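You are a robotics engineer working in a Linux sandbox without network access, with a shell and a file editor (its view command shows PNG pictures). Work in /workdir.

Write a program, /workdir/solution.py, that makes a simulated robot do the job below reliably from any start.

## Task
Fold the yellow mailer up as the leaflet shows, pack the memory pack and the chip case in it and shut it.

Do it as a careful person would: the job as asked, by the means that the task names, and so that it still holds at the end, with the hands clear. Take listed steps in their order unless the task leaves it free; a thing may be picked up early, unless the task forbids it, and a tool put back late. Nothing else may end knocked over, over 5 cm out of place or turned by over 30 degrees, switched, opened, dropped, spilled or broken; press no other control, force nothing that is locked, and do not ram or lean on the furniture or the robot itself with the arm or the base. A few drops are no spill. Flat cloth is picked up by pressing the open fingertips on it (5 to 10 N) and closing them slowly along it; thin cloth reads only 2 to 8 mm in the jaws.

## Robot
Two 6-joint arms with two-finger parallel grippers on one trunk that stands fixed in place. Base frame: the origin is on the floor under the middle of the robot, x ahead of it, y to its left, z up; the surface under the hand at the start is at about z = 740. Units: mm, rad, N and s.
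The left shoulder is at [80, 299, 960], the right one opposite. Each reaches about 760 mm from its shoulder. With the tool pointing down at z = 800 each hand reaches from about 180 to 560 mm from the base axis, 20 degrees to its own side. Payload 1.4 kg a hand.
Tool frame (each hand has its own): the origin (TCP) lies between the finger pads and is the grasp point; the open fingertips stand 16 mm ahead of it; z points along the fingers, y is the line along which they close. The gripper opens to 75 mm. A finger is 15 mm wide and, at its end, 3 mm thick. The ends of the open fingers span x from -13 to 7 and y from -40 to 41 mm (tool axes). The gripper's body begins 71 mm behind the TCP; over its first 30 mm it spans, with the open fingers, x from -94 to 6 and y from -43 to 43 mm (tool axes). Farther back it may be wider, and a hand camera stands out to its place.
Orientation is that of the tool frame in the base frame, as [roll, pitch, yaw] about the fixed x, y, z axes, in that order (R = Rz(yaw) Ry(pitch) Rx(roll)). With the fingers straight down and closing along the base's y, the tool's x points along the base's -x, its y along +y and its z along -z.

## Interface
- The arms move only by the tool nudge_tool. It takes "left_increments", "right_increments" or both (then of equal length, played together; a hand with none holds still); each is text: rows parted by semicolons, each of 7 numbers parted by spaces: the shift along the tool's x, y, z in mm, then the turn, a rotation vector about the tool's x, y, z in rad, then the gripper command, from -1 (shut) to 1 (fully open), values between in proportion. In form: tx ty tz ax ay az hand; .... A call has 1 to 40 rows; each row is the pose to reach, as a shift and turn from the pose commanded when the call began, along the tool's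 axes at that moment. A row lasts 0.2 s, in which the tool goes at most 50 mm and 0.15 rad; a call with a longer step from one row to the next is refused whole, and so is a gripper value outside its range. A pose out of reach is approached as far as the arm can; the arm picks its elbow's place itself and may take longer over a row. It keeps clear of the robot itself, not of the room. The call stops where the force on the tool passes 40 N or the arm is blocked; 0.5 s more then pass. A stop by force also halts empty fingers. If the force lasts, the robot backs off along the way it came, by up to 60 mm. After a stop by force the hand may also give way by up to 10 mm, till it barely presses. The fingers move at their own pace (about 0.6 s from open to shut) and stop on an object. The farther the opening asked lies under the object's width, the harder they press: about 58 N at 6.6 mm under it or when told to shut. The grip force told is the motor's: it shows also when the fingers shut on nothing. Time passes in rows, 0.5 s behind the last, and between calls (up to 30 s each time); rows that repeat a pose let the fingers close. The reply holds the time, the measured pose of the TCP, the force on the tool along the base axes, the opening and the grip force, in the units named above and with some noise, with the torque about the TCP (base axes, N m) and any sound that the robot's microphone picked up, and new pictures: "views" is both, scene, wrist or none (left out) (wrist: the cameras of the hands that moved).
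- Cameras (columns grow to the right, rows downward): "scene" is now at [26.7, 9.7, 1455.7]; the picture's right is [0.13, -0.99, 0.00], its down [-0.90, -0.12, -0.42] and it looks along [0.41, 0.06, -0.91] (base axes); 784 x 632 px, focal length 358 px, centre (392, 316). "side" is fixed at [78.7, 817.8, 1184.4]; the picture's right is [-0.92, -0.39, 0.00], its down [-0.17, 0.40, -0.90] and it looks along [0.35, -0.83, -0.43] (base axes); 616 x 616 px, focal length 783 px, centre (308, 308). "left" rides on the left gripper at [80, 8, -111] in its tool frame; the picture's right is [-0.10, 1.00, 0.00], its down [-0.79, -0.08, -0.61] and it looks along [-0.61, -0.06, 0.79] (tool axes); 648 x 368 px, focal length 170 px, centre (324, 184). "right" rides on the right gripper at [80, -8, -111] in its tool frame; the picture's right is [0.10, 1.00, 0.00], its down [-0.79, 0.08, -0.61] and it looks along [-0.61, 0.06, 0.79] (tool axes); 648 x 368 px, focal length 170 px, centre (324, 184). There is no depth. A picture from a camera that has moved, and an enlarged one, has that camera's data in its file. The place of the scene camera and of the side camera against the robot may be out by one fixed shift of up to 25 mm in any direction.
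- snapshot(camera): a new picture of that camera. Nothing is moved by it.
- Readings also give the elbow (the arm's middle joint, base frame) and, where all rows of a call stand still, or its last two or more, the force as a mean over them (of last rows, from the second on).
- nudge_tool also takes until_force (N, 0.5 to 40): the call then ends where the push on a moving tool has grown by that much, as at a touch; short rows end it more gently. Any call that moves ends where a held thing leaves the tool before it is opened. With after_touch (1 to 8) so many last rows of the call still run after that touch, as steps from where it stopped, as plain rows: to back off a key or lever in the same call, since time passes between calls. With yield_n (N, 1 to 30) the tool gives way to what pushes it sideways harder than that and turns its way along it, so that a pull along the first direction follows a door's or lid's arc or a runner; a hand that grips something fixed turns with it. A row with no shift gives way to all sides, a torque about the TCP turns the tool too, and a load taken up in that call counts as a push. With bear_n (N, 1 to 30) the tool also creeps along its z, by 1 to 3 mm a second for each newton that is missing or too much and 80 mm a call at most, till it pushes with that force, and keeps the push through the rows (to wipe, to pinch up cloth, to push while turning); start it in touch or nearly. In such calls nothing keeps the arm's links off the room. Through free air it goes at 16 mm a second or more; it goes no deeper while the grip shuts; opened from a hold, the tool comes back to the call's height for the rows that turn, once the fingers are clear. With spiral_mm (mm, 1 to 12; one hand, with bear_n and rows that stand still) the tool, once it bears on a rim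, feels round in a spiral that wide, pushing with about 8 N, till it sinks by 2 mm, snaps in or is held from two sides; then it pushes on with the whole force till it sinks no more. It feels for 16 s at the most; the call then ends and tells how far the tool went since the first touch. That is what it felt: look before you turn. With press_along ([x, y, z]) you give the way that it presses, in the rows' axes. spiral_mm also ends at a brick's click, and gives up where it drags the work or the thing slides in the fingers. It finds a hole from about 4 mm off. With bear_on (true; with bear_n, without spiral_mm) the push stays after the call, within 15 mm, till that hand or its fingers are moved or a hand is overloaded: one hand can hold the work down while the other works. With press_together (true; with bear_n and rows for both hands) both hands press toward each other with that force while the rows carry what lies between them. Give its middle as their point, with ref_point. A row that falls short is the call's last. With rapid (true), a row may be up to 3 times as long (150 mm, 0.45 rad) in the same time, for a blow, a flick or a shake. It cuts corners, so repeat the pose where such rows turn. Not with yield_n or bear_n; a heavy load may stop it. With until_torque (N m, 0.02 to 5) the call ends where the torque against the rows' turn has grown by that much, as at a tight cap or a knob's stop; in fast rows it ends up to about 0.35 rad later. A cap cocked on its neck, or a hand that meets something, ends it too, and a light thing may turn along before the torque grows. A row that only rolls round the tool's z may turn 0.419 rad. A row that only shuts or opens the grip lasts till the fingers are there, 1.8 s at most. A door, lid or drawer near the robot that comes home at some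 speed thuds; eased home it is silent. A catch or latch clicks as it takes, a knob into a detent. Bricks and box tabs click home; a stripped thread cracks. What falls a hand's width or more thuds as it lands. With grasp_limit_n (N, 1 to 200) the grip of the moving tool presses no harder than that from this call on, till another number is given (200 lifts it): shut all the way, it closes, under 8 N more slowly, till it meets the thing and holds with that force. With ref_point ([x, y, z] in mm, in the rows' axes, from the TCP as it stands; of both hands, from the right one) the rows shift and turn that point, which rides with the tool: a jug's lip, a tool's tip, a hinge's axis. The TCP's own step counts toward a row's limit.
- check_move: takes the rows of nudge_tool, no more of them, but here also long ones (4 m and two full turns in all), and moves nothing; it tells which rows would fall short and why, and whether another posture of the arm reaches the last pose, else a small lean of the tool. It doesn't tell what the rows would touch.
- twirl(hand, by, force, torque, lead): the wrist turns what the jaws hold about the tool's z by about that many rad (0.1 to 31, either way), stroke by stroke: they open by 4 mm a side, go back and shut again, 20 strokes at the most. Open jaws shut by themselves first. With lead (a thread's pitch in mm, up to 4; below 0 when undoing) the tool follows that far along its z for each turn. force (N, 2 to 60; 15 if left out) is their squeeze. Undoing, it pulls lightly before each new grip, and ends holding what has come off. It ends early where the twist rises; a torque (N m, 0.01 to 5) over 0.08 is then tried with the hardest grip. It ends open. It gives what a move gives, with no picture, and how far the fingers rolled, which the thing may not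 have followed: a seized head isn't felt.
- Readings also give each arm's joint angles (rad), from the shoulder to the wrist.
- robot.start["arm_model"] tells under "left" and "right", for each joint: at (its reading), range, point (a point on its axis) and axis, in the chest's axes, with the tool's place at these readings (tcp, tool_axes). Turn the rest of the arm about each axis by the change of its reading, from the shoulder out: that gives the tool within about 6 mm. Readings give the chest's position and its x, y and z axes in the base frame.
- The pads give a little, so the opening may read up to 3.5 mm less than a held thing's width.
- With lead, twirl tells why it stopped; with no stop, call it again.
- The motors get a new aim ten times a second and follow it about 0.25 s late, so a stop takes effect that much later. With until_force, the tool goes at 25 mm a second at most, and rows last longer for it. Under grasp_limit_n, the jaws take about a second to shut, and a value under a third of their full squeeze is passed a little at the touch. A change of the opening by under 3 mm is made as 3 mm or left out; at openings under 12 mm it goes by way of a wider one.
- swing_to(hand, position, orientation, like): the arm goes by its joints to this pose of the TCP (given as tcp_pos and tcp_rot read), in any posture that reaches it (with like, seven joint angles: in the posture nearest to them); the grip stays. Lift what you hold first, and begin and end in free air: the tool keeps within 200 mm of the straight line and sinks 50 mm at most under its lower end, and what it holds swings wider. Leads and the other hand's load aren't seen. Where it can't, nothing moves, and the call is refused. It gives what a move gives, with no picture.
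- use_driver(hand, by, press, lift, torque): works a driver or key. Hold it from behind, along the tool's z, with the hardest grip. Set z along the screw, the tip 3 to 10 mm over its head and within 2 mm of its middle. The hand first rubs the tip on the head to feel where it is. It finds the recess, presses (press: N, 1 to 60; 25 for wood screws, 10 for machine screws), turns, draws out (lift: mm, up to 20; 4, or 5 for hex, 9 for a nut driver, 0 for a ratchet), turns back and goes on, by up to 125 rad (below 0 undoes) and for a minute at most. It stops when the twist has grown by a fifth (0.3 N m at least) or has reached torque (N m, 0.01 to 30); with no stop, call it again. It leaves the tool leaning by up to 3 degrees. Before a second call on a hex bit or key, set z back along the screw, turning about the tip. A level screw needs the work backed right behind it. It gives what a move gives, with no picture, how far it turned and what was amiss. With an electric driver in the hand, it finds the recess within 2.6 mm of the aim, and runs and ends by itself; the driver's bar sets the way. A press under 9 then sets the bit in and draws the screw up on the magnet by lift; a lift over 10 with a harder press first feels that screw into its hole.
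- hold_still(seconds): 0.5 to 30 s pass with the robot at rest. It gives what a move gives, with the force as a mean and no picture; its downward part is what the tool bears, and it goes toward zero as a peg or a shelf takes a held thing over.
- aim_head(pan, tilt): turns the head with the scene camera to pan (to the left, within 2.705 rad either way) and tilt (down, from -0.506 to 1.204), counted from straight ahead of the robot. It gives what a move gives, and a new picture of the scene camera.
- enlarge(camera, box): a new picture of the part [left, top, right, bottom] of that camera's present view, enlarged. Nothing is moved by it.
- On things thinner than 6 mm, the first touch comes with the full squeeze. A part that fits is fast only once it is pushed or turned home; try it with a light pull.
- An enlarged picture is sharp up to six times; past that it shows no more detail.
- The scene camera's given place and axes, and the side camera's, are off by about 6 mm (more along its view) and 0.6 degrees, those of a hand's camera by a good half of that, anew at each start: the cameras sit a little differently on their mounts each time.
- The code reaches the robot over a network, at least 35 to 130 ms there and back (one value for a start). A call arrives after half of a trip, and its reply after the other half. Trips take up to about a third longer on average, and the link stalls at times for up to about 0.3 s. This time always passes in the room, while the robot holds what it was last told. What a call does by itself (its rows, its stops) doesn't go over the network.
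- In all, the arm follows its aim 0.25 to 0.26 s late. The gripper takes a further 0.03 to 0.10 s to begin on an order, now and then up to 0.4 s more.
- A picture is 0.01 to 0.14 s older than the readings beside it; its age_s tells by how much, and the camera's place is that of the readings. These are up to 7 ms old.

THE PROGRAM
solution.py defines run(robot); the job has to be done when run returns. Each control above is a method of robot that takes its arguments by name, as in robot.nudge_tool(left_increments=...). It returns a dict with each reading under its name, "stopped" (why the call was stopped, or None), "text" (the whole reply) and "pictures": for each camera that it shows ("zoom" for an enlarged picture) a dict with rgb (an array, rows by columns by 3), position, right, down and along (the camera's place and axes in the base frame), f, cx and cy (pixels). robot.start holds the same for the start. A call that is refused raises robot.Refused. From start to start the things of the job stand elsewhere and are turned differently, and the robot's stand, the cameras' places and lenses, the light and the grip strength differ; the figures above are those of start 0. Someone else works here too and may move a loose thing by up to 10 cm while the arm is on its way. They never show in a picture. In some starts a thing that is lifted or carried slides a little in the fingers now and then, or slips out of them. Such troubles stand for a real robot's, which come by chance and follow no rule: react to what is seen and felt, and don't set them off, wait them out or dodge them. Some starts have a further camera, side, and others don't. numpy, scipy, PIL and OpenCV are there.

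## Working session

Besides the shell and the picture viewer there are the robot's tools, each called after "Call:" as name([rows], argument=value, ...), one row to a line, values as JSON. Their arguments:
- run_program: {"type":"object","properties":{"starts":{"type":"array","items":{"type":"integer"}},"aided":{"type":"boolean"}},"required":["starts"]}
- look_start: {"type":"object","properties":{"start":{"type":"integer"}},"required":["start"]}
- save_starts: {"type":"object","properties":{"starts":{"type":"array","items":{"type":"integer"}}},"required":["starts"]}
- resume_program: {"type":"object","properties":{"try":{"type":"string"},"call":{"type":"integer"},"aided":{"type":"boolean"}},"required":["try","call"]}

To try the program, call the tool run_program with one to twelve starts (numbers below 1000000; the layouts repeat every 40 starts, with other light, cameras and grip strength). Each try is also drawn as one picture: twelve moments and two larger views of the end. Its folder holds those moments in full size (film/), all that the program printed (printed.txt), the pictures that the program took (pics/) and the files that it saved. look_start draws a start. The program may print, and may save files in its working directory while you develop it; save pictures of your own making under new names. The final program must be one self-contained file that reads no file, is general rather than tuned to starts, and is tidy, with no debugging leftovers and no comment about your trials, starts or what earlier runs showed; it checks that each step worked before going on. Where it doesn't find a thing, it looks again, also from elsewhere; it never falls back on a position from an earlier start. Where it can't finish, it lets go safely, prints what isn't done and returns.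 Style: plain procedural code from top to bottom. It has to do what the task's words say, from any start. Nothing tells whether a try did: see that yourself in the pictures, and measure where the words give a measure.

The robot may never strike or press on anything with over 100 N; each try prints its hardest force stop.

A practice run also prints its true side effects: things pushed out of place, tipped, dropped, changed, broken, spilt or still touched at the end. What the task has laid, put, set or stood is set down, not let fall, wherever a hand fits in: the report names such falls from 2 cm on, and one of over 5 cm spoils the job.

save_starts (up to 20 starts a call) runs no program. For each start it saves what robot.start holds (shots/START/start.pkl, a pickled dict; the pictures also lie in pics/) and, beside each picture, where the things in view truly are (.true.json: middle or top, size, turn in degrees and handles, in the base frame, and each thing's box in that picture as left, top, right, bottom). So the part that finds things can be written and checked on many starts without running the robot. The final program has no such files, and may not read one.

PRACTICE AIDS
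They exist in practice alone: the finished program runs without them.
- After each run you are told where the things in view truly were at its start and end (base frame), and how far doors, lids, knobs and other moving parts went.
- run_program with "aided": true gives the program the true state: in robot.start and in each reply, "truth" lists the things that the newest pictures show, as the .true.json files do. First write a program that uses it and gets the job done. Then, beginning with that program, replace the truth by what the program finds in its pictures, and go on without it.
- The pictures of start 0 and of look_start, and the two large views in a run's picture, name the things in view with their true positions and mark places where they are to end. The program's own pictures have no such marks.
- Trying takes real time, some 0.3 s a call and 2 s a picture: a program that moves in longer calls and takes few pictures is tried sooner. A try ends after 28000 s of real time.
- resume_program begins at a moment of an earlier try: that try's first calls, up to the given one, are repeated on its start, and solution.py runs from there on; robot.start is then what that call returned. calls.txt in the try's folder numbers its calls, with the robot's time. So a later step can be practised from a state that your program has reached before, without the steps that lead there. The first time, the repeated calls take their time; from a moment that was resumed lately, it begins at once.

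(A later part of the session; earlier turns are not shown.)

```bash
cd /workdir; sed -n 310,400p src/f_steps.py; cat t/hook.py; cat t/dry.py
```

```text
    rest(*HANDS)


def roll_wall(hand):
    """Raise a side flap, roll its inner wall over the ears and stroke it down till its tab is in the slot."""
    def under(angle, force=0):
        point = SIDE_CREASE + 108 * ray(U, angle) + 5 * ray(U, angle - 90) - 12 * V
        axes = leaning(np.interp(angle, [10, 90], [52, 38]), np.interp(angle, [10, 90], [-5, -36]), -100)
        return stance(hand, point, axes, force * ray(U, angle + 90))

    def over(angle, along, force, jaws, down=0):
        off = np.interp(angle, [90, 130, 240], [8, 5, 4])
        point = np.array([87.5, -14, 59]) + along * ray(U, angle) + off * ray(U, angle - 90)
        axes = leaning(np.interp(angle, [90, 170], [38, 32]), np.interp(angle, [90, 135, 180], [-40, -70, -88]),
                       np.interp(angle, [90, 200], [-100, -90]))
        return stance(hand, point, axes, force * ray(U, angle + 90) - down * UP, jaws, finger=1)

    def outside(angle, tilt, jaws, force=0, down=0):
        point = SIDE_CREASE + 44 * ray(U, angle) + 3 * ray(U, angle - 90) - 14 * V
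        axes = leaning(np.interp(tilt, [0, 20, 45], [32, 35, 48]), np.interp(tilt, [0, 20, 45], [-88, -58, -25]), -92)
        return stance(hand, point, axes, force * ray(U, angle + 90) - down * UP, jaws, finger=-1)

    def astride(height, jaws, down=0):
        return stance(hand, [87.4, -5, height], leaning(31, -90, -90), -down * UP, jaws)

    folds = world["folds"]
    pin(OTHER[hand], [36, -13, 1.4], leaning(29, -44, -53), 13, (170, -30, 130), (30, -15, 110), (10, -5, 60))
    if folds[hand + " top"] + folds[hand + " inner"] < 65:
        approach(hand, under(6), (55, 0, 50), (35, 0, 6))
        go(hand, [under(8)] + [under(angle, 1.5) for angle in (20, 35, 50, 65, 80)], 60)
        follow({hand: [over(100, 42, 1.5, 0), over(120, 42, 2.6, 14), over(140, 40, 3.2, 32), over(160, 37, 4, 52),
                       over(180, 33, 4.5, 56), over(200, 31, 4.5, 52, 1), over(220, 32, 4, 44, 2)]})
    else:
        # A wall that has sprung open is set upright by one finger, and its inner wall brought down by the other.
        approach(hand, outside(50, 45, OPEN), (90, 0, 50), (30, 0, 5))
        go(hand, [outside(50, 45, OPEN), outside(70, 45, OPEN, 1.5), outside(90, 45, OPEN, 2.5)], 60)
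        follow({hand: [outside(90, 32, 58, 2.5), outside(90, 20, 46, 1.5, 2), outside(90, 10, 42, 0, 3.5),
                       over(220, 32, 4, 44, 2)]})
    drop_trim(hand)
    clicks = world["clicks"]
    for squeeze in (3, 2, 3):
        go(hand, [astride(20, arms[hand]["jaws"] - 4)], 50)
        grip(hand, 10.5)
        grip(hand, 0, force=squeeze)
        go(hand, [astride(17, 0, 6), astride(10, 0, 12), astride(9, 0)], 20)
        if world["clicks"] > clicks:
            break
        grip(hand, 20)
    grip(hand, 35)
    leave(hand, (0, -10, 75), (120, -10, 90))
    leave(OTHER[hand], (5, 0, 30), (15, -10, 80), (200, -30, 130))


def press_wall(hand):
    """Press a rolled side wall down by its top till it clicks."""
    def top(force):
        return stance(hand, [84.5, -10, 61], leaning(0, 0, -8), -force * UP)

    approach(hand, top(0), (90, 0, 50), (0, 0, 25), (0, 0, 8))
    settle(hand)
    go(hand, [top(0), top(22), top(22)], 30)
    leave(hand, (0, 0, 20), (120, 0, 60))


# ---------------------------------------------------------------- packing

def grasp_on(item, lean):
    """The pose of the fingertips in the frame of an item that they hold."""
    return pose([item["along"], 0, 3 + 0.08 * abs(lean)], leaning(lean, 0, 0))


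def raised(T, height, jaws):
    return Stance(pose(height * UP) @ T, NO_PUSH, jaws)


def best_grasp(item, where, leans):
    """The item's frame and the grasp on it that suit the arm best; None if there are none."""
    options = [(where @ twist([0, 0, 0, 0, 0, flip]), grasp_on(item, lean), abs(lean))
               for flip in (0, np.pi) for lean in leans]
    scores = [min(0.5, *(ease(item["hand"], pose(height * UP) @ frame @ grasp) for height in (0, 85))) - lean / 1000
              for frame, grasp, lean in options]
    return options[np.argmax(scores)][:2] if max(scores) > 0.1 else None


def pick_up(name, where, leans):
    """Take an item by its sides and lift it a little; gives the grasp."""
    item = ITEMS[name]
    hand = item["hand"]
    for _ in range(4):
        choice = best_grasp(item, where, leans)
        if choice is None:


# ================= dev only =================
import pickle,sys,os,time,traceback
np.set_printoptions(precision=1,suppress=True,linewidth=220)
TN={'front':'front wall','back':'back wall','lid':'lid','tuck':'tuck flap'}
for _h in HANDS: TN.update({_h+' front ear':_h+' front ear',_h+' back ear':_h+' back ear',_h+' wing':_h+' lid wing',_h+' outer':_h+' outer wall',_h+' top':_h+' wall top',_h+' inner':_h+' inner wall'})
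CFG=dict(peek=False,resume=None,script=None)
class Spy:
    def __init__(s,r,n=0): s.r=r;s.n=n;s.start=r.start;s.Refused=r.Refused;s.last=None;s.truth={};s.clock=0;s.log=open('log.txt','w')
    def __getattr__(s,k):
        f=getattr(s.r,k)
        def g(**kw):
            o=f(**kw);s.n+=1;s.last=o;s.clock=o.get('clock',s.clock)
            for t in o.get('truth',[]): s.truth[t['name'].replace('yellow mailer','').strip()]=t
            if 'pictures' in o and o['pictures'] and 'truth' in o: world.setdefault('true folds',dict.fromkeys(PANELS,0)).update({n:s.truth[t]['now'] for n,t in TN.items() if t in s.truth and any(x['name'].endswith('mailer '+t) for x in o['truth'])})
            if k in('nudge_tool','hold_still'):
                s.move=o
                ex=[l[:150] for l in o['text'].split('\n') if 'stops so far' not in l and not l.startswith(('clock','left_','right_','left joints','right joints','chest','head'))]
                if ex: print('   call',s.n,[f.name for f in traceback.extract_stack()[-9:-2] if f.name not in('send','play','move','go','run','attempt','carefully','<lambda>','w')][-2:],ex)
            return o
        return g
def ab(n): return ''.join(w[0] for w in n.split()) if ' ' in n else n[:2]
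def fstr(f): return ' '.join('%s=%.0f'%(ab(n),v) for n,v in f.items() if abs(v)>1.5)
def true_box(T):
    P={'front wall':(0,-51.5),'back wall':(0,51.5),'left outer wall':(-90.8,0),'right outer wall':(90.8,0)}
    a=[P[n] for n in P if n in T]+[(0,0)];b=[T[n]['pivot'][:2] for n in P if n in T]+[T['']['centre'][:2]];y=T['']['yaw']
    for h in HANDS:
        if h+' inner wall' in T and abs(T[h+' outer wall']['now'] if h+' outer wall' in T else T[h+' inner wall']['pivot'][2]-741)<3: a.append((156.5*SIDE[h],0));b.append(T[h+' inner wall']['pivot'][:2])
    f=least_squares(lambda x:np.r_[(carry(flat_pose(*x),np.c_[a,np.zeros(len(a))])[:,:2]-b).ravel(),(x[2]-y)*1.],[*b[-1],y])
    return flat_pose(*f.x)
_print=print
def print(*a,**k):
    if 'robot' in world: _print(*a,file=world['robot'].log,flush=True)
    if str(a[0]).startswith(('While','Not done','The mailer','calls')): _print(*a)
_rest=rest
def rest(*hands):
    if CFG['peek'] and world['robot'].n>100 and len(world.get('true camera',[])): snapshot('scene')
    _rest(*hands)
def t2w(): return world['camera']@inverse(world['true camera'])
def flatten(T,h=CARD/2): return flat_pose(*T[:2,3],yaw_of(T),h)
def true_state():
    T=world['robot'].truth;f=world['true folds']
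    for h in HANDS:
        t=T.get(h+' wall top')
        if t and h+' outer wall' not in T: f[h+' outer']=float(np.degrees(np.arctan2(t['pivot'][2]-741.4,SIDE[h]*carry(inverse(true_box(T)),t['pivot'])[0]-90.8)))
    return flatten(t2w()@true_box(T)),dict(f),T['']['tilt'] if '' in T else 0
def true_item(name):
    t=world['robot'].truth.get(name)
    if t is None: return None
    return t2w()@twist([*t['centre'][:2],t['centre'][2]-ITEMS[name]['size'][2]/2,0,0,np.radians(t['yaw'])])
def record(kind,pic,**k):
    R=world['robot'];pickle.dump(dict(kind=kind,pic={a:b for a,b in pic.items() if a!='rgb'},png=cv2.imencode('.png',pic['rgb'])[1],doing=world.get('doing'),truth=dict(R.truth),t2w=t2w() if 'true camera' in world else None,camera=world['camera'],**k),open('rec_%03d.pkl'%R.n,'wb'))
def save():
    R=world['robot'];w={k:v for k,v in world.items() if k not in('robot','last zoom','last snap')}
    pickle.dump((arms,w,R.n),open('ck_%03d.pkl'%R.n,'wb'))
def load(robot,path):
    if not isinstance(path,str):
        def off(p):
            d,c=p.split('/');t={int(l.split()[0]):float(l.split()[1]) for l in open('/workdir/runs/%s/calls.txt'%d) if l[0].isdigit()}
            a=pickle.load(open('/workdir/runs/'+p,'rb'))[0]
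            return sum(np.abs(np.array(robot.start[h+'_joint angles'])[JOINTS]-a[h]['q']).sum() for h in HANDS) if 'left_joint angles' in robot.start else abs(t[int(c[3:6])]-robot.start['clock'])
        path=min(path,key=off);_print('resumed',path)
    a,w,n=pickle.load(open('/workdir/runs/'+path,'rb'));arms.update(a);world['packed']={};world.update(w);world['robot']=Spy(robot,n)
_find_blank=find_blank
def find_blank():
    _find_blank();R=world['robot']
    if R.truth: world['true camera']=true_box(R.truth)@inverse(world['box'])@world['camera']
    print('blank',world['box'][:2,3],'%.0f'%yaw_of(world['box']),'t2w',t2w()[:2,3] if R.truth else '')
_zoom_on=zoom_on
def zoom_on(*a):
    world['robot'].truth={};world['last zoom']=_zoom_on(*a);return world['last zoom']
_snapshot=snapshot
def snapshot(c):
    world['robot'].truth={};world['last snap']=_snapshot(c);return world['last snap']
def model_corners(folds): return np.vstack([carry(M,np.c_[PANELS[n][3],np.zeros(len(PANELS[n][3]))]) for n,M in panel_poses(folds).items()])
def ZOOM(p=(0,0,50),s=150):
    z=zoom_on(inverse(world['camera'])@world['box'],np.array(p)+s*np.vstack([np.eye(3),-np.eye(3)]),0)
    if world['robot'].truth:
        B,f,t=true_state();print('   Z%d'%world['robot'].n,(inverse(world['box'])@B)[:2,3],'%.1f'%yaw_of(inverse(world['box'])@B),'tilt',t,fstr({n:v for n,v in f.items() if abs(v-world['folds'][n])>2 and(not CFG.get('only') or any(k in n for k in CFG['only']))}))
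_look=look
def look(*h):
    R=world['robot'];prev=world['box'],dict(world['folds'])
    try: _look(*h)
    except Trouble: record('lost',world['last zoom'],prev=prev,handled=h,packed=world['packed']);raise
    B,f=world['box'],world['folds'];tb=tf=None;ex=''
    if '' in R.truth and 'true camera' in world:
        tb,tf,tilt=true_state();d=inverse(tb)@B;seen=[n for n in TN if TN[n] in R.truth]
        ex=' ERR '+('%.0f,%.0f,%.1f '%(*d[:2,3],yaw_of(d)) if not close(tb,B,2.6,1) else '')+' '.join('%s:%.0f'%(ab(n),tf[n]) for n in seen if abs(tf[n]-f[n])>(4 if n in('front','back','lid') else 20 if n.endswith(('top','inner')) else 10))+(' TILT%d'%tilt if tilt else '')
    record('look',world['last zoom'],prev=prev,box=tb,folds=tf,handled=h,packed=dict(world['packed']),seen=(B,dict(f)));save()
    d=inverse(prev[0])@B
    print('L%d %ds [%s]'%(R.n,R.clock,world.get('doing')),B[:2,3],'%.1f'%yaw_of(B),'moved',d[:2,3],'%.1f'%yaw_of(d),fstr(f),ex if len(ex)>5 else '',flush=True)
_see_item=see_item;_match_item=match_item
def match_item(*a):
    o=_match_item(*a);world['contrast']=o[0];return o
def see_item(name,p,cam,middle,reach):
    T=_see_item(name,p,cam,middle,reach);W=true_item(name) if 'true camera' in world else None
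    record('item',p,name=name,hand=reach not in(300,45),cam=cam,where=W,box=world['box'],middle=middle,reach=reach,seen=T)
    print('  item' if reach!=45 or T is None else '  packed',name,reach,'c%.2f'%world['contrast'],*([] if T is None else [(T if reach!=45 else inverse(world['box'])@T)[:2,3],'%.0f'%yaw_of(T)]),*([] if T is None or W is None else ['err',(T-W)[:2,3]]))
    return T
_check_hold=check_hold
def check_hold(name):
    h=ITEMS[name]['hand']
    if 'truth' in world['robot'].start:
        p=snapshot(h);T=true_item(name);record('hold',p,name=name,hand=h,cam=tip(h)@arms[h]['mount'],tip=tip(h),mount=arms[h]['mount'],where=T,gap=arms[h]['gap'])
        print('  hold',name,arms[h]['gap'],None if T is None else (inverse(tip(h))@T)[:3,3],'tilt',world['robot'].truth.get(name,{}).get('tilt'))
    _check_hold(name)
def report(*hs):
    for h in hs:
        a=arms[h];B=inverse(world['box']);m=world['robot'].move
        print('   ',h,'goal',(B@tip_at(a,a['goal']))[:3,3],'is',(B@tip(h))[:3,3],'F',B[:3,:3]@m[h+'_contact_force'],'gap',a['gap'],m[h+'_finger_force'])
_run=run;_set_up_arms=set_up_arms
def run(robot):
    if CFG['resume']:
        load(robot,CFG['resume']);CFG['script']()
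    else: _run(Spy(robot))
    print('calls',world['robot'].n,'clock',world['robot'].clock,'clicks',world['clicks'])
_play=play
def play(paths,repeats=1,**o):
    _play(paths,repeats,**o)
    if CFG.get('trace'):
        fr=[f for f in traceback.extract_stack() if f.name not in('play','move','go','follow','swing','grip','pin','approach','leave','rest','settle','w','_go')][-1]
        if CFG['trace'] is not True and fr.name not in CFG['trace'] and not CFG['resume']: return
        print('T%d %s:%d'%(world['robot'].n,fr.name,fr.lineno));report(*paths)
        if CFG['trace'] is True or fr.name in CFG['trace']:
            ZOOM(*CFG.get('zoom',((0,0,50),150)))
            if CFG.get('side') and 'side' in world['robot'].start['pictures']: world['robot'].enlarge(camera='side',box=CFG['side'])
_go=go
def go(hand,way,speed=120):
    if CFG.get('split') and traceback.extract_stack()[-2].name in CFG['split']:
        for w in way: _go(hand,[w],speed)
    else: _go(hand,way,speed)
# dry run of the whole job on the true layouts: reach, arm-arm, base and box clearances
import glob,inspect,json,pickle,sys
for f in sorted(glob.glob('/workdir/src/[a-z]_*.py')): exec(compile(open(f).read(),f.split('/')[-1],'exec'))
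np.set_printoptions(precision=1,suppress=True,linewidth=200)
def hand_pts(hand,gapmm):
    s=1 if hand=='left' else -1;S=[]
    for sg in(1,-1):
        for z,x0,th in[(-1.5,-4,3),(-8,-10,3.5),(-16,-19,4.5),(-26,-28,5.5),(-36,-37,8),(-46,-47,12),(-56,-58,15),(-66,-88,18),(-75,-88,19)]:
            for x in np.linspace(x0,5.5-th/2,max(2,int((5-x0)/8)+1)): S.append((x,sg*(gapmm/2+th/2),z,th/2))
    for x in np.linspace(-78,-4,5):
        for y in(-33,-11,11,33): S.append((x,y,-97,12))
    S+=[(-44,0,-125,30),(-44,0,-150,30),(-85,0,-125,14),(88,8*s,-137,18)]+[(x,5*s,-145,7) for x in(0,20,40,60)]
    return np.array(S,float)
def spheres(hand,q,g):
    a=arms[hand];T=np.eye(4);P=[];A=[]
    for ax,pt,an in zip(a['axes'],a['points'],q-a['at']):
        P.append(carry(T,pt));A.append(T[:3,:3]@ax);T=T@about(pt,ax,an)
    T=T@a['tcp']@TIP
    h=hand_pts(hand,g);S=[(*p,r) for p,r in zip(carry(T,h[:,:3]),h[:,3])]
    W=P[4]-A[4]*((P[4]-P[3])@A[4]);o=unit(P[4]-W)
    S+=[(*(W+o*55),33),(*(W+o*68),28),(*W,32),(*(W+T[:3,2]*30),30),(*P[3],38),(*((P[3]+W)/2),33)]
    S+=[(*(P[3]+(P[2]-P[3])*t+[0,0,35*t]),36) for t in np.linspace(.15,1,7)]
    return np.array(S)
def clr(a,b): return (np.linalg.norm(a[:,None,:3]-b[None,:,:3],axis=2)-a[:,None,3]-b[None,:,3]).min()
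def base_clear(s): d=np.maximum(np.c_[s[:,0]-153,s[:,2]-837,795-s[:,2]],0);return (np.linalg.norm(d,axis=1)-s[:,3]).min()
def box_clear(S,folds):
    P=carry(inverse(world['box']),S[:,:3]);out={}
    for name,M in panel_poses(folds).items():
        p=carry(inverse(M),P);poly=np.array(PANELS[name][3],np.float32);near=np.abs(p[:,2])-S[:,3]<14
        if near.any():
            d=np.array([max(0,-cv2.pointPolygonTest(poly,(float(a),float(b)),True)) for a,b in p[near,:2]]);out[name]=(np.hypot(d,p[near,2])-S[near,3]-1.4).min()
    out['table']=(S[:,2]-740-S[:,3]).min();return out
TIME=[0];OPT=dict(box=True,all=False,wall=-470)
def play(paths,repeats=1,**o):
    count=max(len(p) for p in paths.values());worst=[999,999,9,9];ymin=0;near={};st=[x.function for x in inspect.stack()[:9]]
    f=[x for x in inspect.stack() if x.function not in('play','move','pin','swing','grip','go','follow','rest','approach','leave','pin_flap')][0]
    free=OPT['all'] or any(k in st for k in('swing','leave','approach'))
    for i in range(count):
        for h,p in paths.items():
            a=arms[h];q,push,jw=p[min(i,len(p)-1)];T,J=joint_chain(a,q+a['offsets'])
            a.update(goal=q,q=q,push=push,jaws=jw,gap=max(jw,GAP[0]),command=q+J.T@np.r_[push[:3],push[3:]+np.cross(T[:3,:3]@TIP[:3,3],push[:3])]/STIFFNESS)
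            a['Sc']=spheres(h,a['command'],jw);a['S']=spheres(h,q,jw);c=a['command']
            ymin=min(ymin,(a['S'][:,1]-a['S'][:,3]).min())
            worst[1]=min(worst[1],base_clear(a['Sc']));worst[2]=min(worst[2],c[2]);m=np.minimum(c-a['range'][:,0],a['range'][:,1]-c);JW[0]=m.argmin() if m.min()<worst[3] else JW[0];worst[3]=min(worst[3],m.min())
            if OPT['box'] and free and('swing' in st or OPT['all'] or('leave' in st and i>=count/2)or('approach' in st and i<count/2)):
                for k,d in box_clear(a['S'],world['folds']).items():
                    if d<(12 if 'swing' in st else 4): near[k]=int(min(near.get(k,99),d))
        if all('S' in a for a in arms.values()): worst[0]=min(worst[0],clr(arms['left']['Sc'],arms['right']['Sc']),clr(arms['left']['S'],arms['right']['S'])+8)
    tag='%s:%d %s %s'%(f.function,f.lineno,'/'.join(x for x in st if x in('swing','leave','approach','rest')),'+'.join(h[0] for h in paths))
    if worst[0]<42 or worst[1]<22 or worst[2]<OPT.get('j3',.5) or worst[3]<OPT.get('lim',.06): print('  !',tag,'clr %d base %d j3 %.2f lim %.2f'%tuple(worst),'j%d'%(JW[0]+1))
    if near: print('  near',tag,near)
    if ymin<OPT['wall']: print('  wall',tag,int(ymin))
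    TIME[0]+=(count+repeats)*.2+.7
GAP=[2.5];JW=[0]
def _no(*a,**k): pass
look=renew_commands=settle=centre_world=fit_arm=_no
def sight_blank(h): arms[h]['sightings'].append(0)
def wait(s): TIME[0]+=s
def check_hold(n): pass
class Fake: Refused=Trouble
def after(fn,**k):
    "set folds once fn's work is over (when it starts to leave)"
    f=globals()[fn]
    def w(*a):
        global leave
        _l=leave
        def l(*b):
            for n,v in k.items():
                n=n.replace('_',' ')
                for m in([n] if n in PANELS else [h+' '+n for h in(a[:1] or HANDS)]): world['folds'][m]=v
            _l(*b)
        leave=l
        try: f(*a)
        finally: leave=_l
    globals()[fn]=w
after('start_walls',front=49,back=40);after('overfold_back',back=84);after('overfold_front',front=82);after('fold_front_ear',front_ear=89);after('fold_back_ear',back_ear=89)
after('square_walls',front=87,back=87);after('roll_wall',outer=90,top=90,inner=90,front=89,back=89);after('fold_wing',wing=90);after('fold_tuck',tuck=40,lid=3);after('shut_lid',lid=90,tuck=90)
_pw=press_wall
def press_wall(h): _pw(h);world['clicks']+=1
_lf=lift_flaps
def lift_flaps():
    _lf()
    for h in HANDS: world['folds'].update({h+' outer':6,h+' top':9})
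_drag=drag
def drag(target):
    global drag_spots
    _d=drag_spots;G=[]
    def d(goal,s): r=_d(goal,s);G.append((goal,r));return r
    drag_spots=d
    try: _drag(target)
    finally: drag_spots=_d
    world['box']=G[-1][0];print('  drag ->',world['box'][:2,3],'%.0f'%yaw_of(world['box']),[s[:2] for s in G[-1][1].values()],'xmax %d'%carry(world['box'],BLANK_POINTS)[:,0].max())
WHERE={};PACKED=set()
def find_item(n,h=None): return WHERE[n]
def see_item_from(h,n,r): return WHERE[n]
_sd=set_down
def set_down(n,T):
    _sd(n,T)
    if abs(T[1,3])<100: PACKED.add(n)
    else: WHERE[n]=flat_pose(410,round(T[1,3]/10)*10,180,0);print('  parked',n,T[:2,3])
def is_packed(n): return n in PACKED
def layout(s):
    sys.path.insert(0,'/workdir/dev');import vis0
    T={}
    for f in glob.glob(f'/workdir/shots/{s}/pics/*.true.json'):
        for t in json.load(open(f))['things']: T[t['name']]=t
    r=Fake();r.start=pickle.load(open(f'/workdir/shots/{s}/start.pkl','rb'));set_up_arms(r);PACKED.clear();TIME[0]=0
    world.update(box=vis0.truepose(list(T.values())),camera=np.eye(4),folds=dict.fromkeys(PANELS,0))
    for n in ITEMS: WHERE[n]=flat_pose(*T[n]['centre'][:2],T[n]['yaw'],0)
find_blank=_no
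def withdraw(): raise SystemExit('withdraw')
if __name__=='__main__': exec(sys.argv[1])
```

```bash
cd /workdir; cat src/d_look.py src/e_cal.py; ls runs | tail -40
```

```text
# ---------------------------------------------------------------- seeing the folded mailer
# A state of the mailer is its x, y and yaw and its folds. Drawings of many states are compared with the picture.

CREASES = list(PANELS)[1:]
SLABS = {name: np.array([(u, v, z) for z in (-CARD / 2, CARD / 2) for u, v in panel[3]])
         for name, panel in PANELS.items()}
FOLD_LIMITS = dict(front=(0, 100), back=(0, 93), lid=(-14, 94), tuck=(-10, 125), ear=(-24, 114), wing=(-8, 118),
                   outer=(0, 90), top=(0, 93), inner=(0, 120))
STATE_LIMITS = np.array([(-np.inf, np.inf)] * 3 + [FOLD_LIMITS[name.split()[-1]] for name in CREASES]).T
LID_SHAPES = [(lid, tuck) for lid in range(-6, 91, 6) for tuck in (0, 42, 88)]
FLAP_SHAPES = ([(outer, top, inner) for outer in range(0, 91, 10)
                for top, inner in ((0, 0), (12, 0), (25, 25), (42, 58))]
               + [(90, 91, 88), (90, 79, 100), (80, 62, 110), (70, 55, 85)])
LID_PRINT = np.array([[(u, v, -CARD / 2) for u, v in both_halves(line)]
                      for line in ([(60, 144.5), (60, 152.5)], [(45, 173), (45, 178.5)])])
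CROSS = cv2.getStructuringElement(cv2.MORPH_CROSS, (3, 3))


def unpack(state):
    return flat_pose(*state[:3]), dict(zip(CREASES, state[3:]), floor=0)


def draw_mailer(picture, state):
    """A picture of the mailer in which each panel's rim has an odd number and its face an even one."""
    box, folds = unpack(state)
    to_camera, layers = inverse(world["camera"]) @ box, []
    for k, (name, T) in enumerate(panel_poses(folds).items()):
        T = to_camera @ T
        middle = carry(T, SLABS[name].mean(0))
        pixels = project(picture, T, SLABS[name])
        depth = np.linalg.norm(middle) - 15 * name.endswith("inner")
        inside = int(T[:3, 2] @ middle < 0)
        layers += [(depth, 2 * k + 1, pixels), (depth, 2 * k + 2, pixels.reshape(2, -1, 2)[inside])]
        if name == "lid" and not inside:
            layers += [(depth, 2 * k + 1, line) for line in project(picture, T, LID_PRINT)]
    for name, T in world["packed"].items():
        corners = carry(T, item_corners(name))
        layers.append((np.linalg.norm(carry(to_camera, 12 * UP)), 0, project(picture, to_camera, corners)))
    numbers = np.zeros(picture["card"].shape, np.uint8)
    for _, number, pixels in sorted(layers, key=lambda layer: -layer[0]):
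        cv2.fillConvexPoly(numbers, cv2.convexHull((16 * pixels).astype(np.int32)), number, shift=4)
    return numbers


def card_and_edges(picture, shrink):
    """A smaller copy of a picture that tells how much each pixel looks like card, and like an edge on card."""
    rgb = cv2.GaussianBlur(picture["rgb"].astype(np.float32), (0, 0), 0.7)
    level = yellowness(rgb) / (rgb.max(2) + 10)
    table, card = np.percentile(level, [30, 96])
    level = np.clip((level - table) / max(0.2, 0.93 * card - table), 0, 1)
    slope = np.hypot(*np.gradient(np.log(rgb.sum(2) + 30)))
    edges = np.tanh(np.maximum(slope - 3 * np.median(slope), 0) / 0.06) * np.clip(4 * level - 0.6, 0, 1)
    # Only the strip of table between the robot's base plate and the leaflet's yellow pictures counts.
    strip = [(x, y, TABLE_Z) for y, x in both_halves([(700, 205), (700, FAR_LIMIT + 45)])]
    strip = project(picture, inverse(world["camera"]), strip).astype(np.int32)
    near = cv2.fillConvexPoly(np.zeros(level.shape), strip, 1)
    size = (rgb.shape[1] // shrink, rgb.shape[0] // shrink)
    images = dict(card=np.maximum(level, 1 - near), face=near * (2 * level - 1), rim=near * (level - 0.25),
                  edges=near * (edges - 0.05))
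    return {**{key: cv2.resize(image, size, interpolation=cv2.INTER_AREA) for key, image in images.items()},
            **{key: picture[key] / shrink for key in ("f", "cx", "cy")}}


def likeness(picture, state, belief):
    """How well a state of the mailer fits a picture and what is believed of it (a state, and how firmly)."""
    numbers = draw_mailer(picture, state)
    rims = (numbers & 1) > 0
    borders = cv2.morphologyEx(numbers, cv2.MORPH_GRADIENT, CROSS) > 0
    mm = 750 / picture["f"]
    area = picture["face"][(numbers > 0) & ~rims].sum() + picture["rim"][rims].sum()
    surprise = belief[1] @ np.log1p(np.abs(state - belief[0]) / 5)
    return area * mm ** 2 + 1.5 * mm * picture["edges"][borders].sum() - surprise


def small_changes():
    """Changes of a state that each move the card by about a millimetre; the first five move the whole of it."""
    one = dict(zip(["x", "y", "yaw"] + CREASES, np.eye(3 + len(CREASES))))
    changes = [one["x"], one["y"], 0.4 * one["yaw"], 0.4 * one["back"], one["x"] + 0.35 * one["back"] - one["front"]]
    for name in CREASES:
        changes.append(one[name] * (0.6 if name.endswith(("lid", "outer")) else 1.2))
        if PANELS[name][0] in CREASES and not name.endswith(("ear", "wing")):
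            changes.append(one[PANELS[name][0]] - one[name])
    return changes


def refine(picture, state, belief, sizes, changes):
    best = likeness(picture, state, belief)
    for size in sizes:
        for change in changes:
            for step in (size * change, -size * change):
                while (value := likeness(picture, trial := np.clip(state + step, *STATE_LIMITS), belief)) > best:
                    state, best = trial, value
    return state


def scan_folds(picture, state, belief):
    """Try each fold in turn through all of its range."""
    for k, name in enumerate(CREASES, 3):
        kind = name.split()[-1]
        if kind not in ("top", "inner"):
            shapes = dict(lid=LID_SHAPES, outer=FLAP_SHAPES).get(kind, np.arange(*STATE_LIMITS[:, k], 6)[:, None])
            trials = [state] + [np.r_[state[:k], shape, state[k + len(shape):]] for shape in shapes]
            state = max(trials, key=lambda trial: likeness(picture, trial, belief))
    return state


def scan_places(picture, belief):
    """Try the mailer, folded as it is believed to be, all over the picture and at many turns."""
    reach = min(picture["face"].shape) // 3
    padded = np.pad(picture["face"], reach).astype(np.float32)
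    spot = project(picture, inverse(world["camera"]), [*belief[0][:2], TABLE_Z + 50] + np.diag([1, 1, 0]))
    pixels_per_mm, trials = (spot[:2] - spot[2]).T, []
    for turn in range(-48, 49, 8):
        state = belief[0].copy()
        state[2] += turn
        shape = (draw_mailer(picture, state) > 0).astype(np.float32)
        _, value, _, best = cv2.minMaxLoc(cv2.matchTemplate(padded, shape, cv2.TM_CCORR))
        state[:2] += np.linalg.solve(pixels_per_mm, np.array(best) - reach)
        trials.append((value, state))
    trials.sort(key=lambda trial: -trial[0])
    found = [refine(picture, state, belief, (16, 8, 4), small_changes()[:3]) for _, state in trials[:3]]
    return max(found, key=lambda state: likeness(picture, state, belief))


def fit_mailer(picture, belief):
    """The state of the mailer that a picture shows, and the share of its drawing that lies on card."""
    coarse, medium, fine = (card_and_edges(picture, shrink) for shrink in (4, 2, 1))
    changes, found = small_changes(), []
    for state in (belief[0], scan_places(coarse, belief)):
        for _ in range(2):
            state = refine(coarse, scan_folds(coarse, state, belief), belief, (8, 4, 2), changes)
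        found.append(state)
    state = max(found, key=lambda state: likeness(coarse, state, belief))
    state = refine(medium, scan_folds(medium, state, belief), belief, (2, 1, 1), changes)
    state = refine(fine, state, belief, (1, 0.5, 0.25), changes[:6])
    return state, np.mean(fine["card"][draw_mailer(fine, state) > 0] > 0.5)


def look(*handled):
    """See where the mailer is and how it is folded; the creases that were just handled may have changed freely."""
    firmness = [0, 0, 0] + [20 if name in handled else 200 for name in CREASES]
    for margin in (14, 14, 70, 30):
        box = world["box"]
        state = np.r_[box[:2, 3], yaw_of(box), [world["folds"][name] for name in CREASES]]
        corners = [carry(T, SLABS[name]) for name, T in panel_poses(world["folds"]).items()]
        room = [(u, v, z) for u in (-140, 140) for v, z in ((-125, 0), (80, 215))]
        picture = zoom_on(inverse(world["camera"]) @ box, np.vstack(corners + [room]), margin)
        state, on_card = fit_mailer(picture, (state, np.array(firmness)))
        if on_card > 0.8:
            world["box"], folds = unpack(state)
            if close(box, world["box"], 25, 10):
                world["folds"] = folds
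                return
    raise Trouble("the mailer is not to be made out")


# ---------------------------------------------------------------- seeing the items
# An item's frame has its origin under its middle and x along its length.

def item_corners(name):
    length, width, height = ITEMS[name]["size"]
    return np.array([(x * length / 2, y * width / 2, z) for z in (0, height) for x in (-1, 1) for y in (-1, 1)])


def match_item(name, picture, camera, middle, reach, step, yaws):
    """The place near middle where an item's colour stands out most from its label and from what is around it."""
    length, width, height = ITEMS[name]["size"]
    half, count = int((length / 2 + 16) / step), int(reach / step)
    offsets = step * np.arange(-count - half, count + half + 1)
    x, y = np.meshgrid(offsets, offsets)
    colour = cv2.GaussianBlur(np.log(picture["rgb"] + 15.0) @ ITEMS[name]["tint"], (0, 0), 0.6)
    pixels = project(picture, inverse(camera), np.dstack([x, y, 0 * x + height]) + middle)
    view = sample(colour, pixels, np.median(colour)).astype(np.float32)
    x, y = (axis[count:-count, count:-count] for axis in (x, y))
    found = []
    for yaw in np.radians(yaws):
        along, across = np.abs(x * np.cos(yaw) + y * np.sin(yaw)), np.abs(y * np.cos(yaw) - x * np.sin(yaw))
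        label, top, wider = (np.clip(np.minimum(a - along, b - across) / step + 0.5, 0, 1) for a, b in (
            (0.35 * length, 6.7), (length / 2, width / 2), (length / 2 + 9, width / 2 + 9)))
        body, squares, label, around = (
            cv2.matchTemplate(image, np.float32(part / part.sum()), cv2.TM_CCORR)
            for image, part in ((view, top - label), (view ** 2, top - label), (view, label), (view, wider - top)))
        unevenness = np.sqrt(np.maximum(squares - body ** 2, 0))
        _, value, _, spot = cv2.minMaxLoc(np.minimum(body - label, 3 * (body - around)) - unevenness)
        found.append((value, twist([*(middle + [*(step * (np.array(spot) - count)), 0]), 0, 0, yaw])))
    return max(found, key=lambda item: item[0])


def see_item(name, picture, camera, middle, reach):
    """An item's frame if it lies within reach of middle, and at that height; else None."""
    _, rough = match_item(name, picture, camera, middle, reach, 3, np.arange(0, 180, 7.5))
    contrast, T = match_item(name, picture, camera, rough[:3, 3], 8, 0.7, yaw_of(rough) + np.arange(-8, 8.1))
    return T if contrast > ITEMS[name]["contrast"] else None


def see_item_from(hand, name, reach):
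    below = np.r_[tip(hand)[:2, 3], TABLE_Z]
    return see_item(name, snapshot(hand), tip(hand) @ arms[hand]["mount"], below, reach)


def find_item(name):
    """Look for an item on both sides of the table, first with the scene camera and then with the hands' cameras."""
    hands = (ITEMS[name]["hand"], OTHER[ITEMS[name]["hand"]])
    for hand in hands:
        middle = np.array([430, -280 * SIDE[hand], TABLE_Z])
        picture = zoom_on(inverse(world["camera"]), middle + [(-230, -290, 0), (-230, 290, 0), (250, 0, 0)], 0)
        if (where := see_item(name, picture, world["camera"], middle, 300)) is not None:
            return where
    for hand in hands:
        swing({hand: stance(hand, [330, 0, 170], leaning(10, -60, -90), jaws=OPEN, frame=WORK)})
        wait(0.5)
        where = see_item_from(hand, name, 230)
        rest(hand)
        if where is not None:
            return where
    raise Trouble("the %s is not to be seen" % name)


def is_packed(name):
    """Whether an item is seen to lie in the mailer, where it is then drawn."""
    place = carry(world["box"], ITEMS[name]["place"])
    picture = zoom_on(inverse(world["camera"]) @ world["box"], [(-110, -70, 0), (110, 70, 60)], 0)
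    where = see_item(name, picture, world["camera"], place, 45)
    if where is not None:
        world["packed"][name] = inverse(world["box"]) @ where
    return where is not None


# ---------------------------------------------------------------- calibration

VIEWS = [([120, -20, 130], 0, 0, -90), ([130, 20, 90], 25, 0, -30), ([120, -40, 80], 35, -70, -90),
         ([100, 60, 110], 20, -45, 0), ([150, -60, 70], 40, 0, -90), ([110, 110, 100], 30, -60, -120),
         ([150, 0, 60], 40, -70, 0), ([100, 0, 120], 15, 0, -140), ([100, 0, 70], 45, -30, -30)]
TOUCHES = [([120, 0, 1.4], 0, 0, -90), ([100, -20, 1.4], 30, -70, -90), ([110, 20, 1.4], 30, 0, -30)]


def fit_arm(arm):
    """Fit the arm's joint offsets, its base and its camera's mount to what it has seen and touched."""
    spread = np.r_[[0.06] * 6, [20] * 3, [0.01] * 3, [4] * 3, [0.007] * 3]

    def model(y):
        x = y * spread
        return dict(offsets=x[:6], base=twist(x[6:12]), mount=arm["bracket"] @ twist(x[12:]))

    def misfit(y):
        trial = {**arm, **model(y)}
        seen = [difference(T, tip_at(trial, q) @ trial["mount"]) * [1, 1, 1, 200, 200, 200]
                for q, T in arm["sightings"]]
        felt = [2 * (tip_at(trial, q)[2, 3] - height) for q, height in arm["touches"]]
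        return np.concatenate(seen + [felt, 0.6 * y])

    arm.update(model(least_squares(misfit, np.zeros(18), loss="soft_l1", f_scale=1.5).x))


def sight_blank(hand):
    """Measure the true pose of the hand's camera against the flat blank, and add it to the arm's calibration."""
    arm = arms[hand]
    picture = snapshot(hand)
    camera = tip(hand) @ arm["mount"]
    to_camera = None
    if arm["sightings"]:
        to_camera = fit_blank(picture, inverse(camera) @ world["box"], (14, 10, 6, 4, 3, 2))
    if to_camera is None:
        to_camera = fit_blank(picture, inverse(camera) @ search_blank(picture, camera))
    if to_camera is not None:
        arm["sightings"].append((arm["q"], world["box"] @ inverse(to_camera)))
        fit_arm(arm)


def sight_from(views):
    """Calibrate both arms from these views of the blank, which has to lie still meanwhile."""
    for _ in range(3):
        box, counts = world["box"], {hand: len(arms[hand]["sightings"]) for hand in HANDS}
        frame = flat_pose(np.clip(box[0, 3], 370, 400), 0.5 * box[1, 3], -90)
        for point, *lean in views:
            swing({hand: stance(hand, point, leaning(*lean), frame=frame) for hand in HANDS})
            wait(0.5)
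            for hand in HANDS:
                sight_blank(hand)
        rest(*HANDS)
        look()
        if not close(box, world["box"], 2.5, 1):
            for hand, arm in arms.items():
                del arm["sightings"][counts[hand]:]
                fit_arm(arm)
        elif all(len(arms[hand]["sightings"]) > counts[hand] + len(views) / 2 for hand in HANDS):
            return
    raise Trouble("the hand cameras do not make out the mailer")


def centre_world():
    """Shift all that is known so that it agrees with the arms' readings, which tell where the robot stands."""
    errors = [(joint_chain(arm, q)[0] @ TIP - tip_at(arm, q))[:2, 3]
              for arm in arms.values() for q, _ in arm["sightings"]]
    shift = pose([*np.mean(errors, 0), 0])
    world.update(box=shift @ world["box"], camera=shift @ world["camera"])
    for arm in arms.values():
        arm["sightings"] = [(q, shift @ T) for q, T in arm["sightings"]]
        fit_arm(arm)


def touch_blank():
    """Calibrate the height of the fingertips by touching the blank."""
    for point, *lean in TOUCHES:
        down = {hand: stance(hand, point, leaning(*lean), -4 * UP, frame=WORK) for hand in HANDS}
        swing({hand: moved(hand, down[hand], (0, 0, 50))[0] for hand in HANDS})
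        move({hand: moved(hand, down[hand], (0, 0, 12)) for hand in HANDS})
        move({hand: moved(hand, down[hand], (0, 0, 0)) + [down[hand]] for hand in HANDS}, 30)
        for hand, arm in arms.items():
            lowest_corner = np.abs(tip(hand)[2, :2]) @ [4, 2.5]
            arm["touches"].append((arm["q"], TABLE_Z + CARD + lowest_corner - 0.2))
        move({hand: moved(hand, down[hand], (0, 0, 0), (0, 0, 50)) for hand in HANDS})
    rest(*HANDS)
    for arm in arms.values():
        fit_arm(arm)
110_start18
111_start18
112_start40
112_start41
112_start42
112_start51
112_start65
112_start66
112_start73
112_start74
112_start75
112_start77
112_start78
112_start79
113_start65
113_start74
113_start83
113_start84
113_start85
113_start86
113_start87
113_start88
113_start89
113_start90
113_start92
113_start93
114_start134
114_start135
114_start136
114_start137
114_start138
114_start139
114_start140
114_start141
114_start142
114_start143
114_start144
114_start147
115_start93
116_start93
```

```bash
cd /workdir; ls shots | wc -l; python3 t/dry.py "
for s in range(40):
    try: layout(s)
    except Exception as e: print(s,'no shots',e);continue
    world['near limit']=np.clip(carry(world['box'],BLANK_POINTS)[:,0].min()+55,240,325)
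    st=world['box'];res=[]
    for share in (1,0.7,0.5,0.35,0.2):
        goal=blend(st,ASKEW,share)
        if share<1: goal[0,3]-=max(0,carry(goal,BLANK_POINTS)[:,0].max()-FAR_LIMIT)
        c=drag_spots(goal,BLANK_SPOTS) if close(st,goal,170,46) else None
        if c: break
    print(s,st[:2,3],'%.0f'%yaw_of(st),'near',int(world['near limit']),'xmax %d'%carry(st,BLANK_POINTS)[:,0].max(),share if c else None,c and [v[:2] for v in c.values()])
"; cat runs/114_start140/printed.txt | head
```

```text
40
0 [307.3 136. ] -78 near 240 xmax 574 1 [(-50, 185), (185, 0)]
1 [451.7 -25.1] -105 near 325 xmax 718 0.7 [(-50, 0), (185, 0)]
2 [308.   11.5] -97 near 243 xmax 574 0.7 [(-185, 0), (185, 0)]
3 [456.3 -36. ] -83 near 325 xmax 722 1 [(-50, 135), (185, 0)]
4 [398.6 -59.5] -147 near 251 xmax 606 0.35 [(-150, 0), (50, 185)]
5 [485.   36.1] -97 near 325 xmax 751 0.7 [(-55, 81), (185, 0)]
6 [474.1  44.9] -85 near 325 xmax 739 1 [(-50, 135), (185, 0)]
7 [ 479.8 -105.9] -93 near 325 xmax 744 0.7 [(-50, 0), (185, 0)]
8 [483.  -48.9] -41 near 325 xmax 701 1 [(-50, 185), (55, -80)]
9 [370.2 122.1] -20 near 240 xmax 585 1 [(-50, 185), (55, -80)]
10 [460.5 134.5] -105 near 325 xmax 727 0.7 [(-50, 0), (185, 0)]
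11 [406.2  34.4] -41 near 271 xmax 624 1 [(-50, 185), (55, -80)]
12 [407.    9.3] -60 near 314 xmax 662 1 [(-50, 135), (185, 0)]
13 [ 432.7 -126.2] -94 near 325 xmax 697 0.7 [(-55, 81), (185, 0)]
14 [348.8  56.6] -70 near 266 xmax 614 1 [(-50, 135), (185, 0)]
15 [303.5 -55.3] -108 near 240 xmax 569 0.7 [(-185, 0), (185, 0)]
16 [467.9  71.3] -113 near 325 xmax 731 0.5 [(-50, 0), (185, 0)]
17 [456.  -45.4] -84 near 325 xmax 722 1 [(-55, 81), (185, 0)]
18 [376.1  72. ] -61 near 284 xmax 632 1 [(-50, 185), (150, 0)]
19 [460.9  -5.8] -136 near 325 xmax 688 0.35 [(-185, 0), (50, 185)]
20 [ 488.5 -157.4] -56 near 325 xmax 739 0.7 [(-55, 81), (185, 0)]
21 [374.  101.5] -52 near 263 xmax 618 1 [(-50, 185), (150, 0)]
22 [442.3  57.3] -95 near 325 xmax 707 0.7 [(-55, 81), (185, 0)]
23 [489.1  24. ] -88 near 325 xmax 753 1 [(-55, 81), (185, 0)]
24 [408.3 -35. ] -71 near 325 xmax 673 1 [(-50, 135), (185, 0)]
25 [339.  -37.7] -89 near 281 xmax 602 1 [(-55, 81), (185, 0)]
26 [327.4 150.1] -109 near 245 xmax 593 0.5 [(-185, 0), (150, 0)]
27 [357.4  89. ] -107 near 278 xmax 623 0.7 [(-150, 0), (185, 0)]
28 [391.2  19.9] -77 near 317 xmax 658 1 [(-50, 135), (185, 0)]
29 [355.2 157.5] -106 near 277 xmax 622 0.7 [(-150, 0), (185, 0)]
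30 [411.   12.4] -91 near 325 xmax 674 0.7 [(-55, 81), (185, 0)]
31 [379.7 115.5] -77 near 306 xmax 647 1 [(-50, 135), (185, 0)]
32 [400.9  94.5] -83 near 325 xmax 667 1 [(-50, 135), (185, 0)]
33 [363.4 -30.3] -109 near 282 xmax 629 0.5 [(-150, 0), (185, 0)]
34 [385.5  20.3] -72 near 306 xmax 651 1 [(-50, 135), (185, 0)]
35 [319.4 119.4] 2 near 240 xmax 533 1 [(-35, 235), (55, -80)]
36 [276.6   6.5] -79 near 240 xmax 543 1 [(-50, 185), (185, 0)]
37 [312.  -5.] -109 near 240 xmax 577 0.5 [(-185, 0), (150, 0)]
38 [509.5  21. ] -127 near 325 xmax 755 0.5 [(-150, 0), (185, 0)]
39 [494.  147.5] -81 near 325 xmax 760 0.7 [(-55, 81), (185, 0)]
While trying to slide the mailer to the middle: the mailer lies out of reach.
While trying to slide the mailer to the middle: the mailer lies out of reach.
While trying to slide the mailer to the middle: the mailer lies out of reach.
While trying to slide the mailer to the middle: the mailer lies out of reach.
While trying to slide the mailer to the middle: the mailer lies out of reach.
While trying to slide the mailer to the middle: the mailer lies out of reach.
While trying to slide the mailer to the middle: the mailer lies out of reach.
While trying to slide the mailer to the middle: the mailer lies out of reach.
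While trying to slide the mailer to the middle: the mailer lies out of reach.
Not done: could not slide the mailer to the middle, nor what comes after it: 9 tries did not do it.
```

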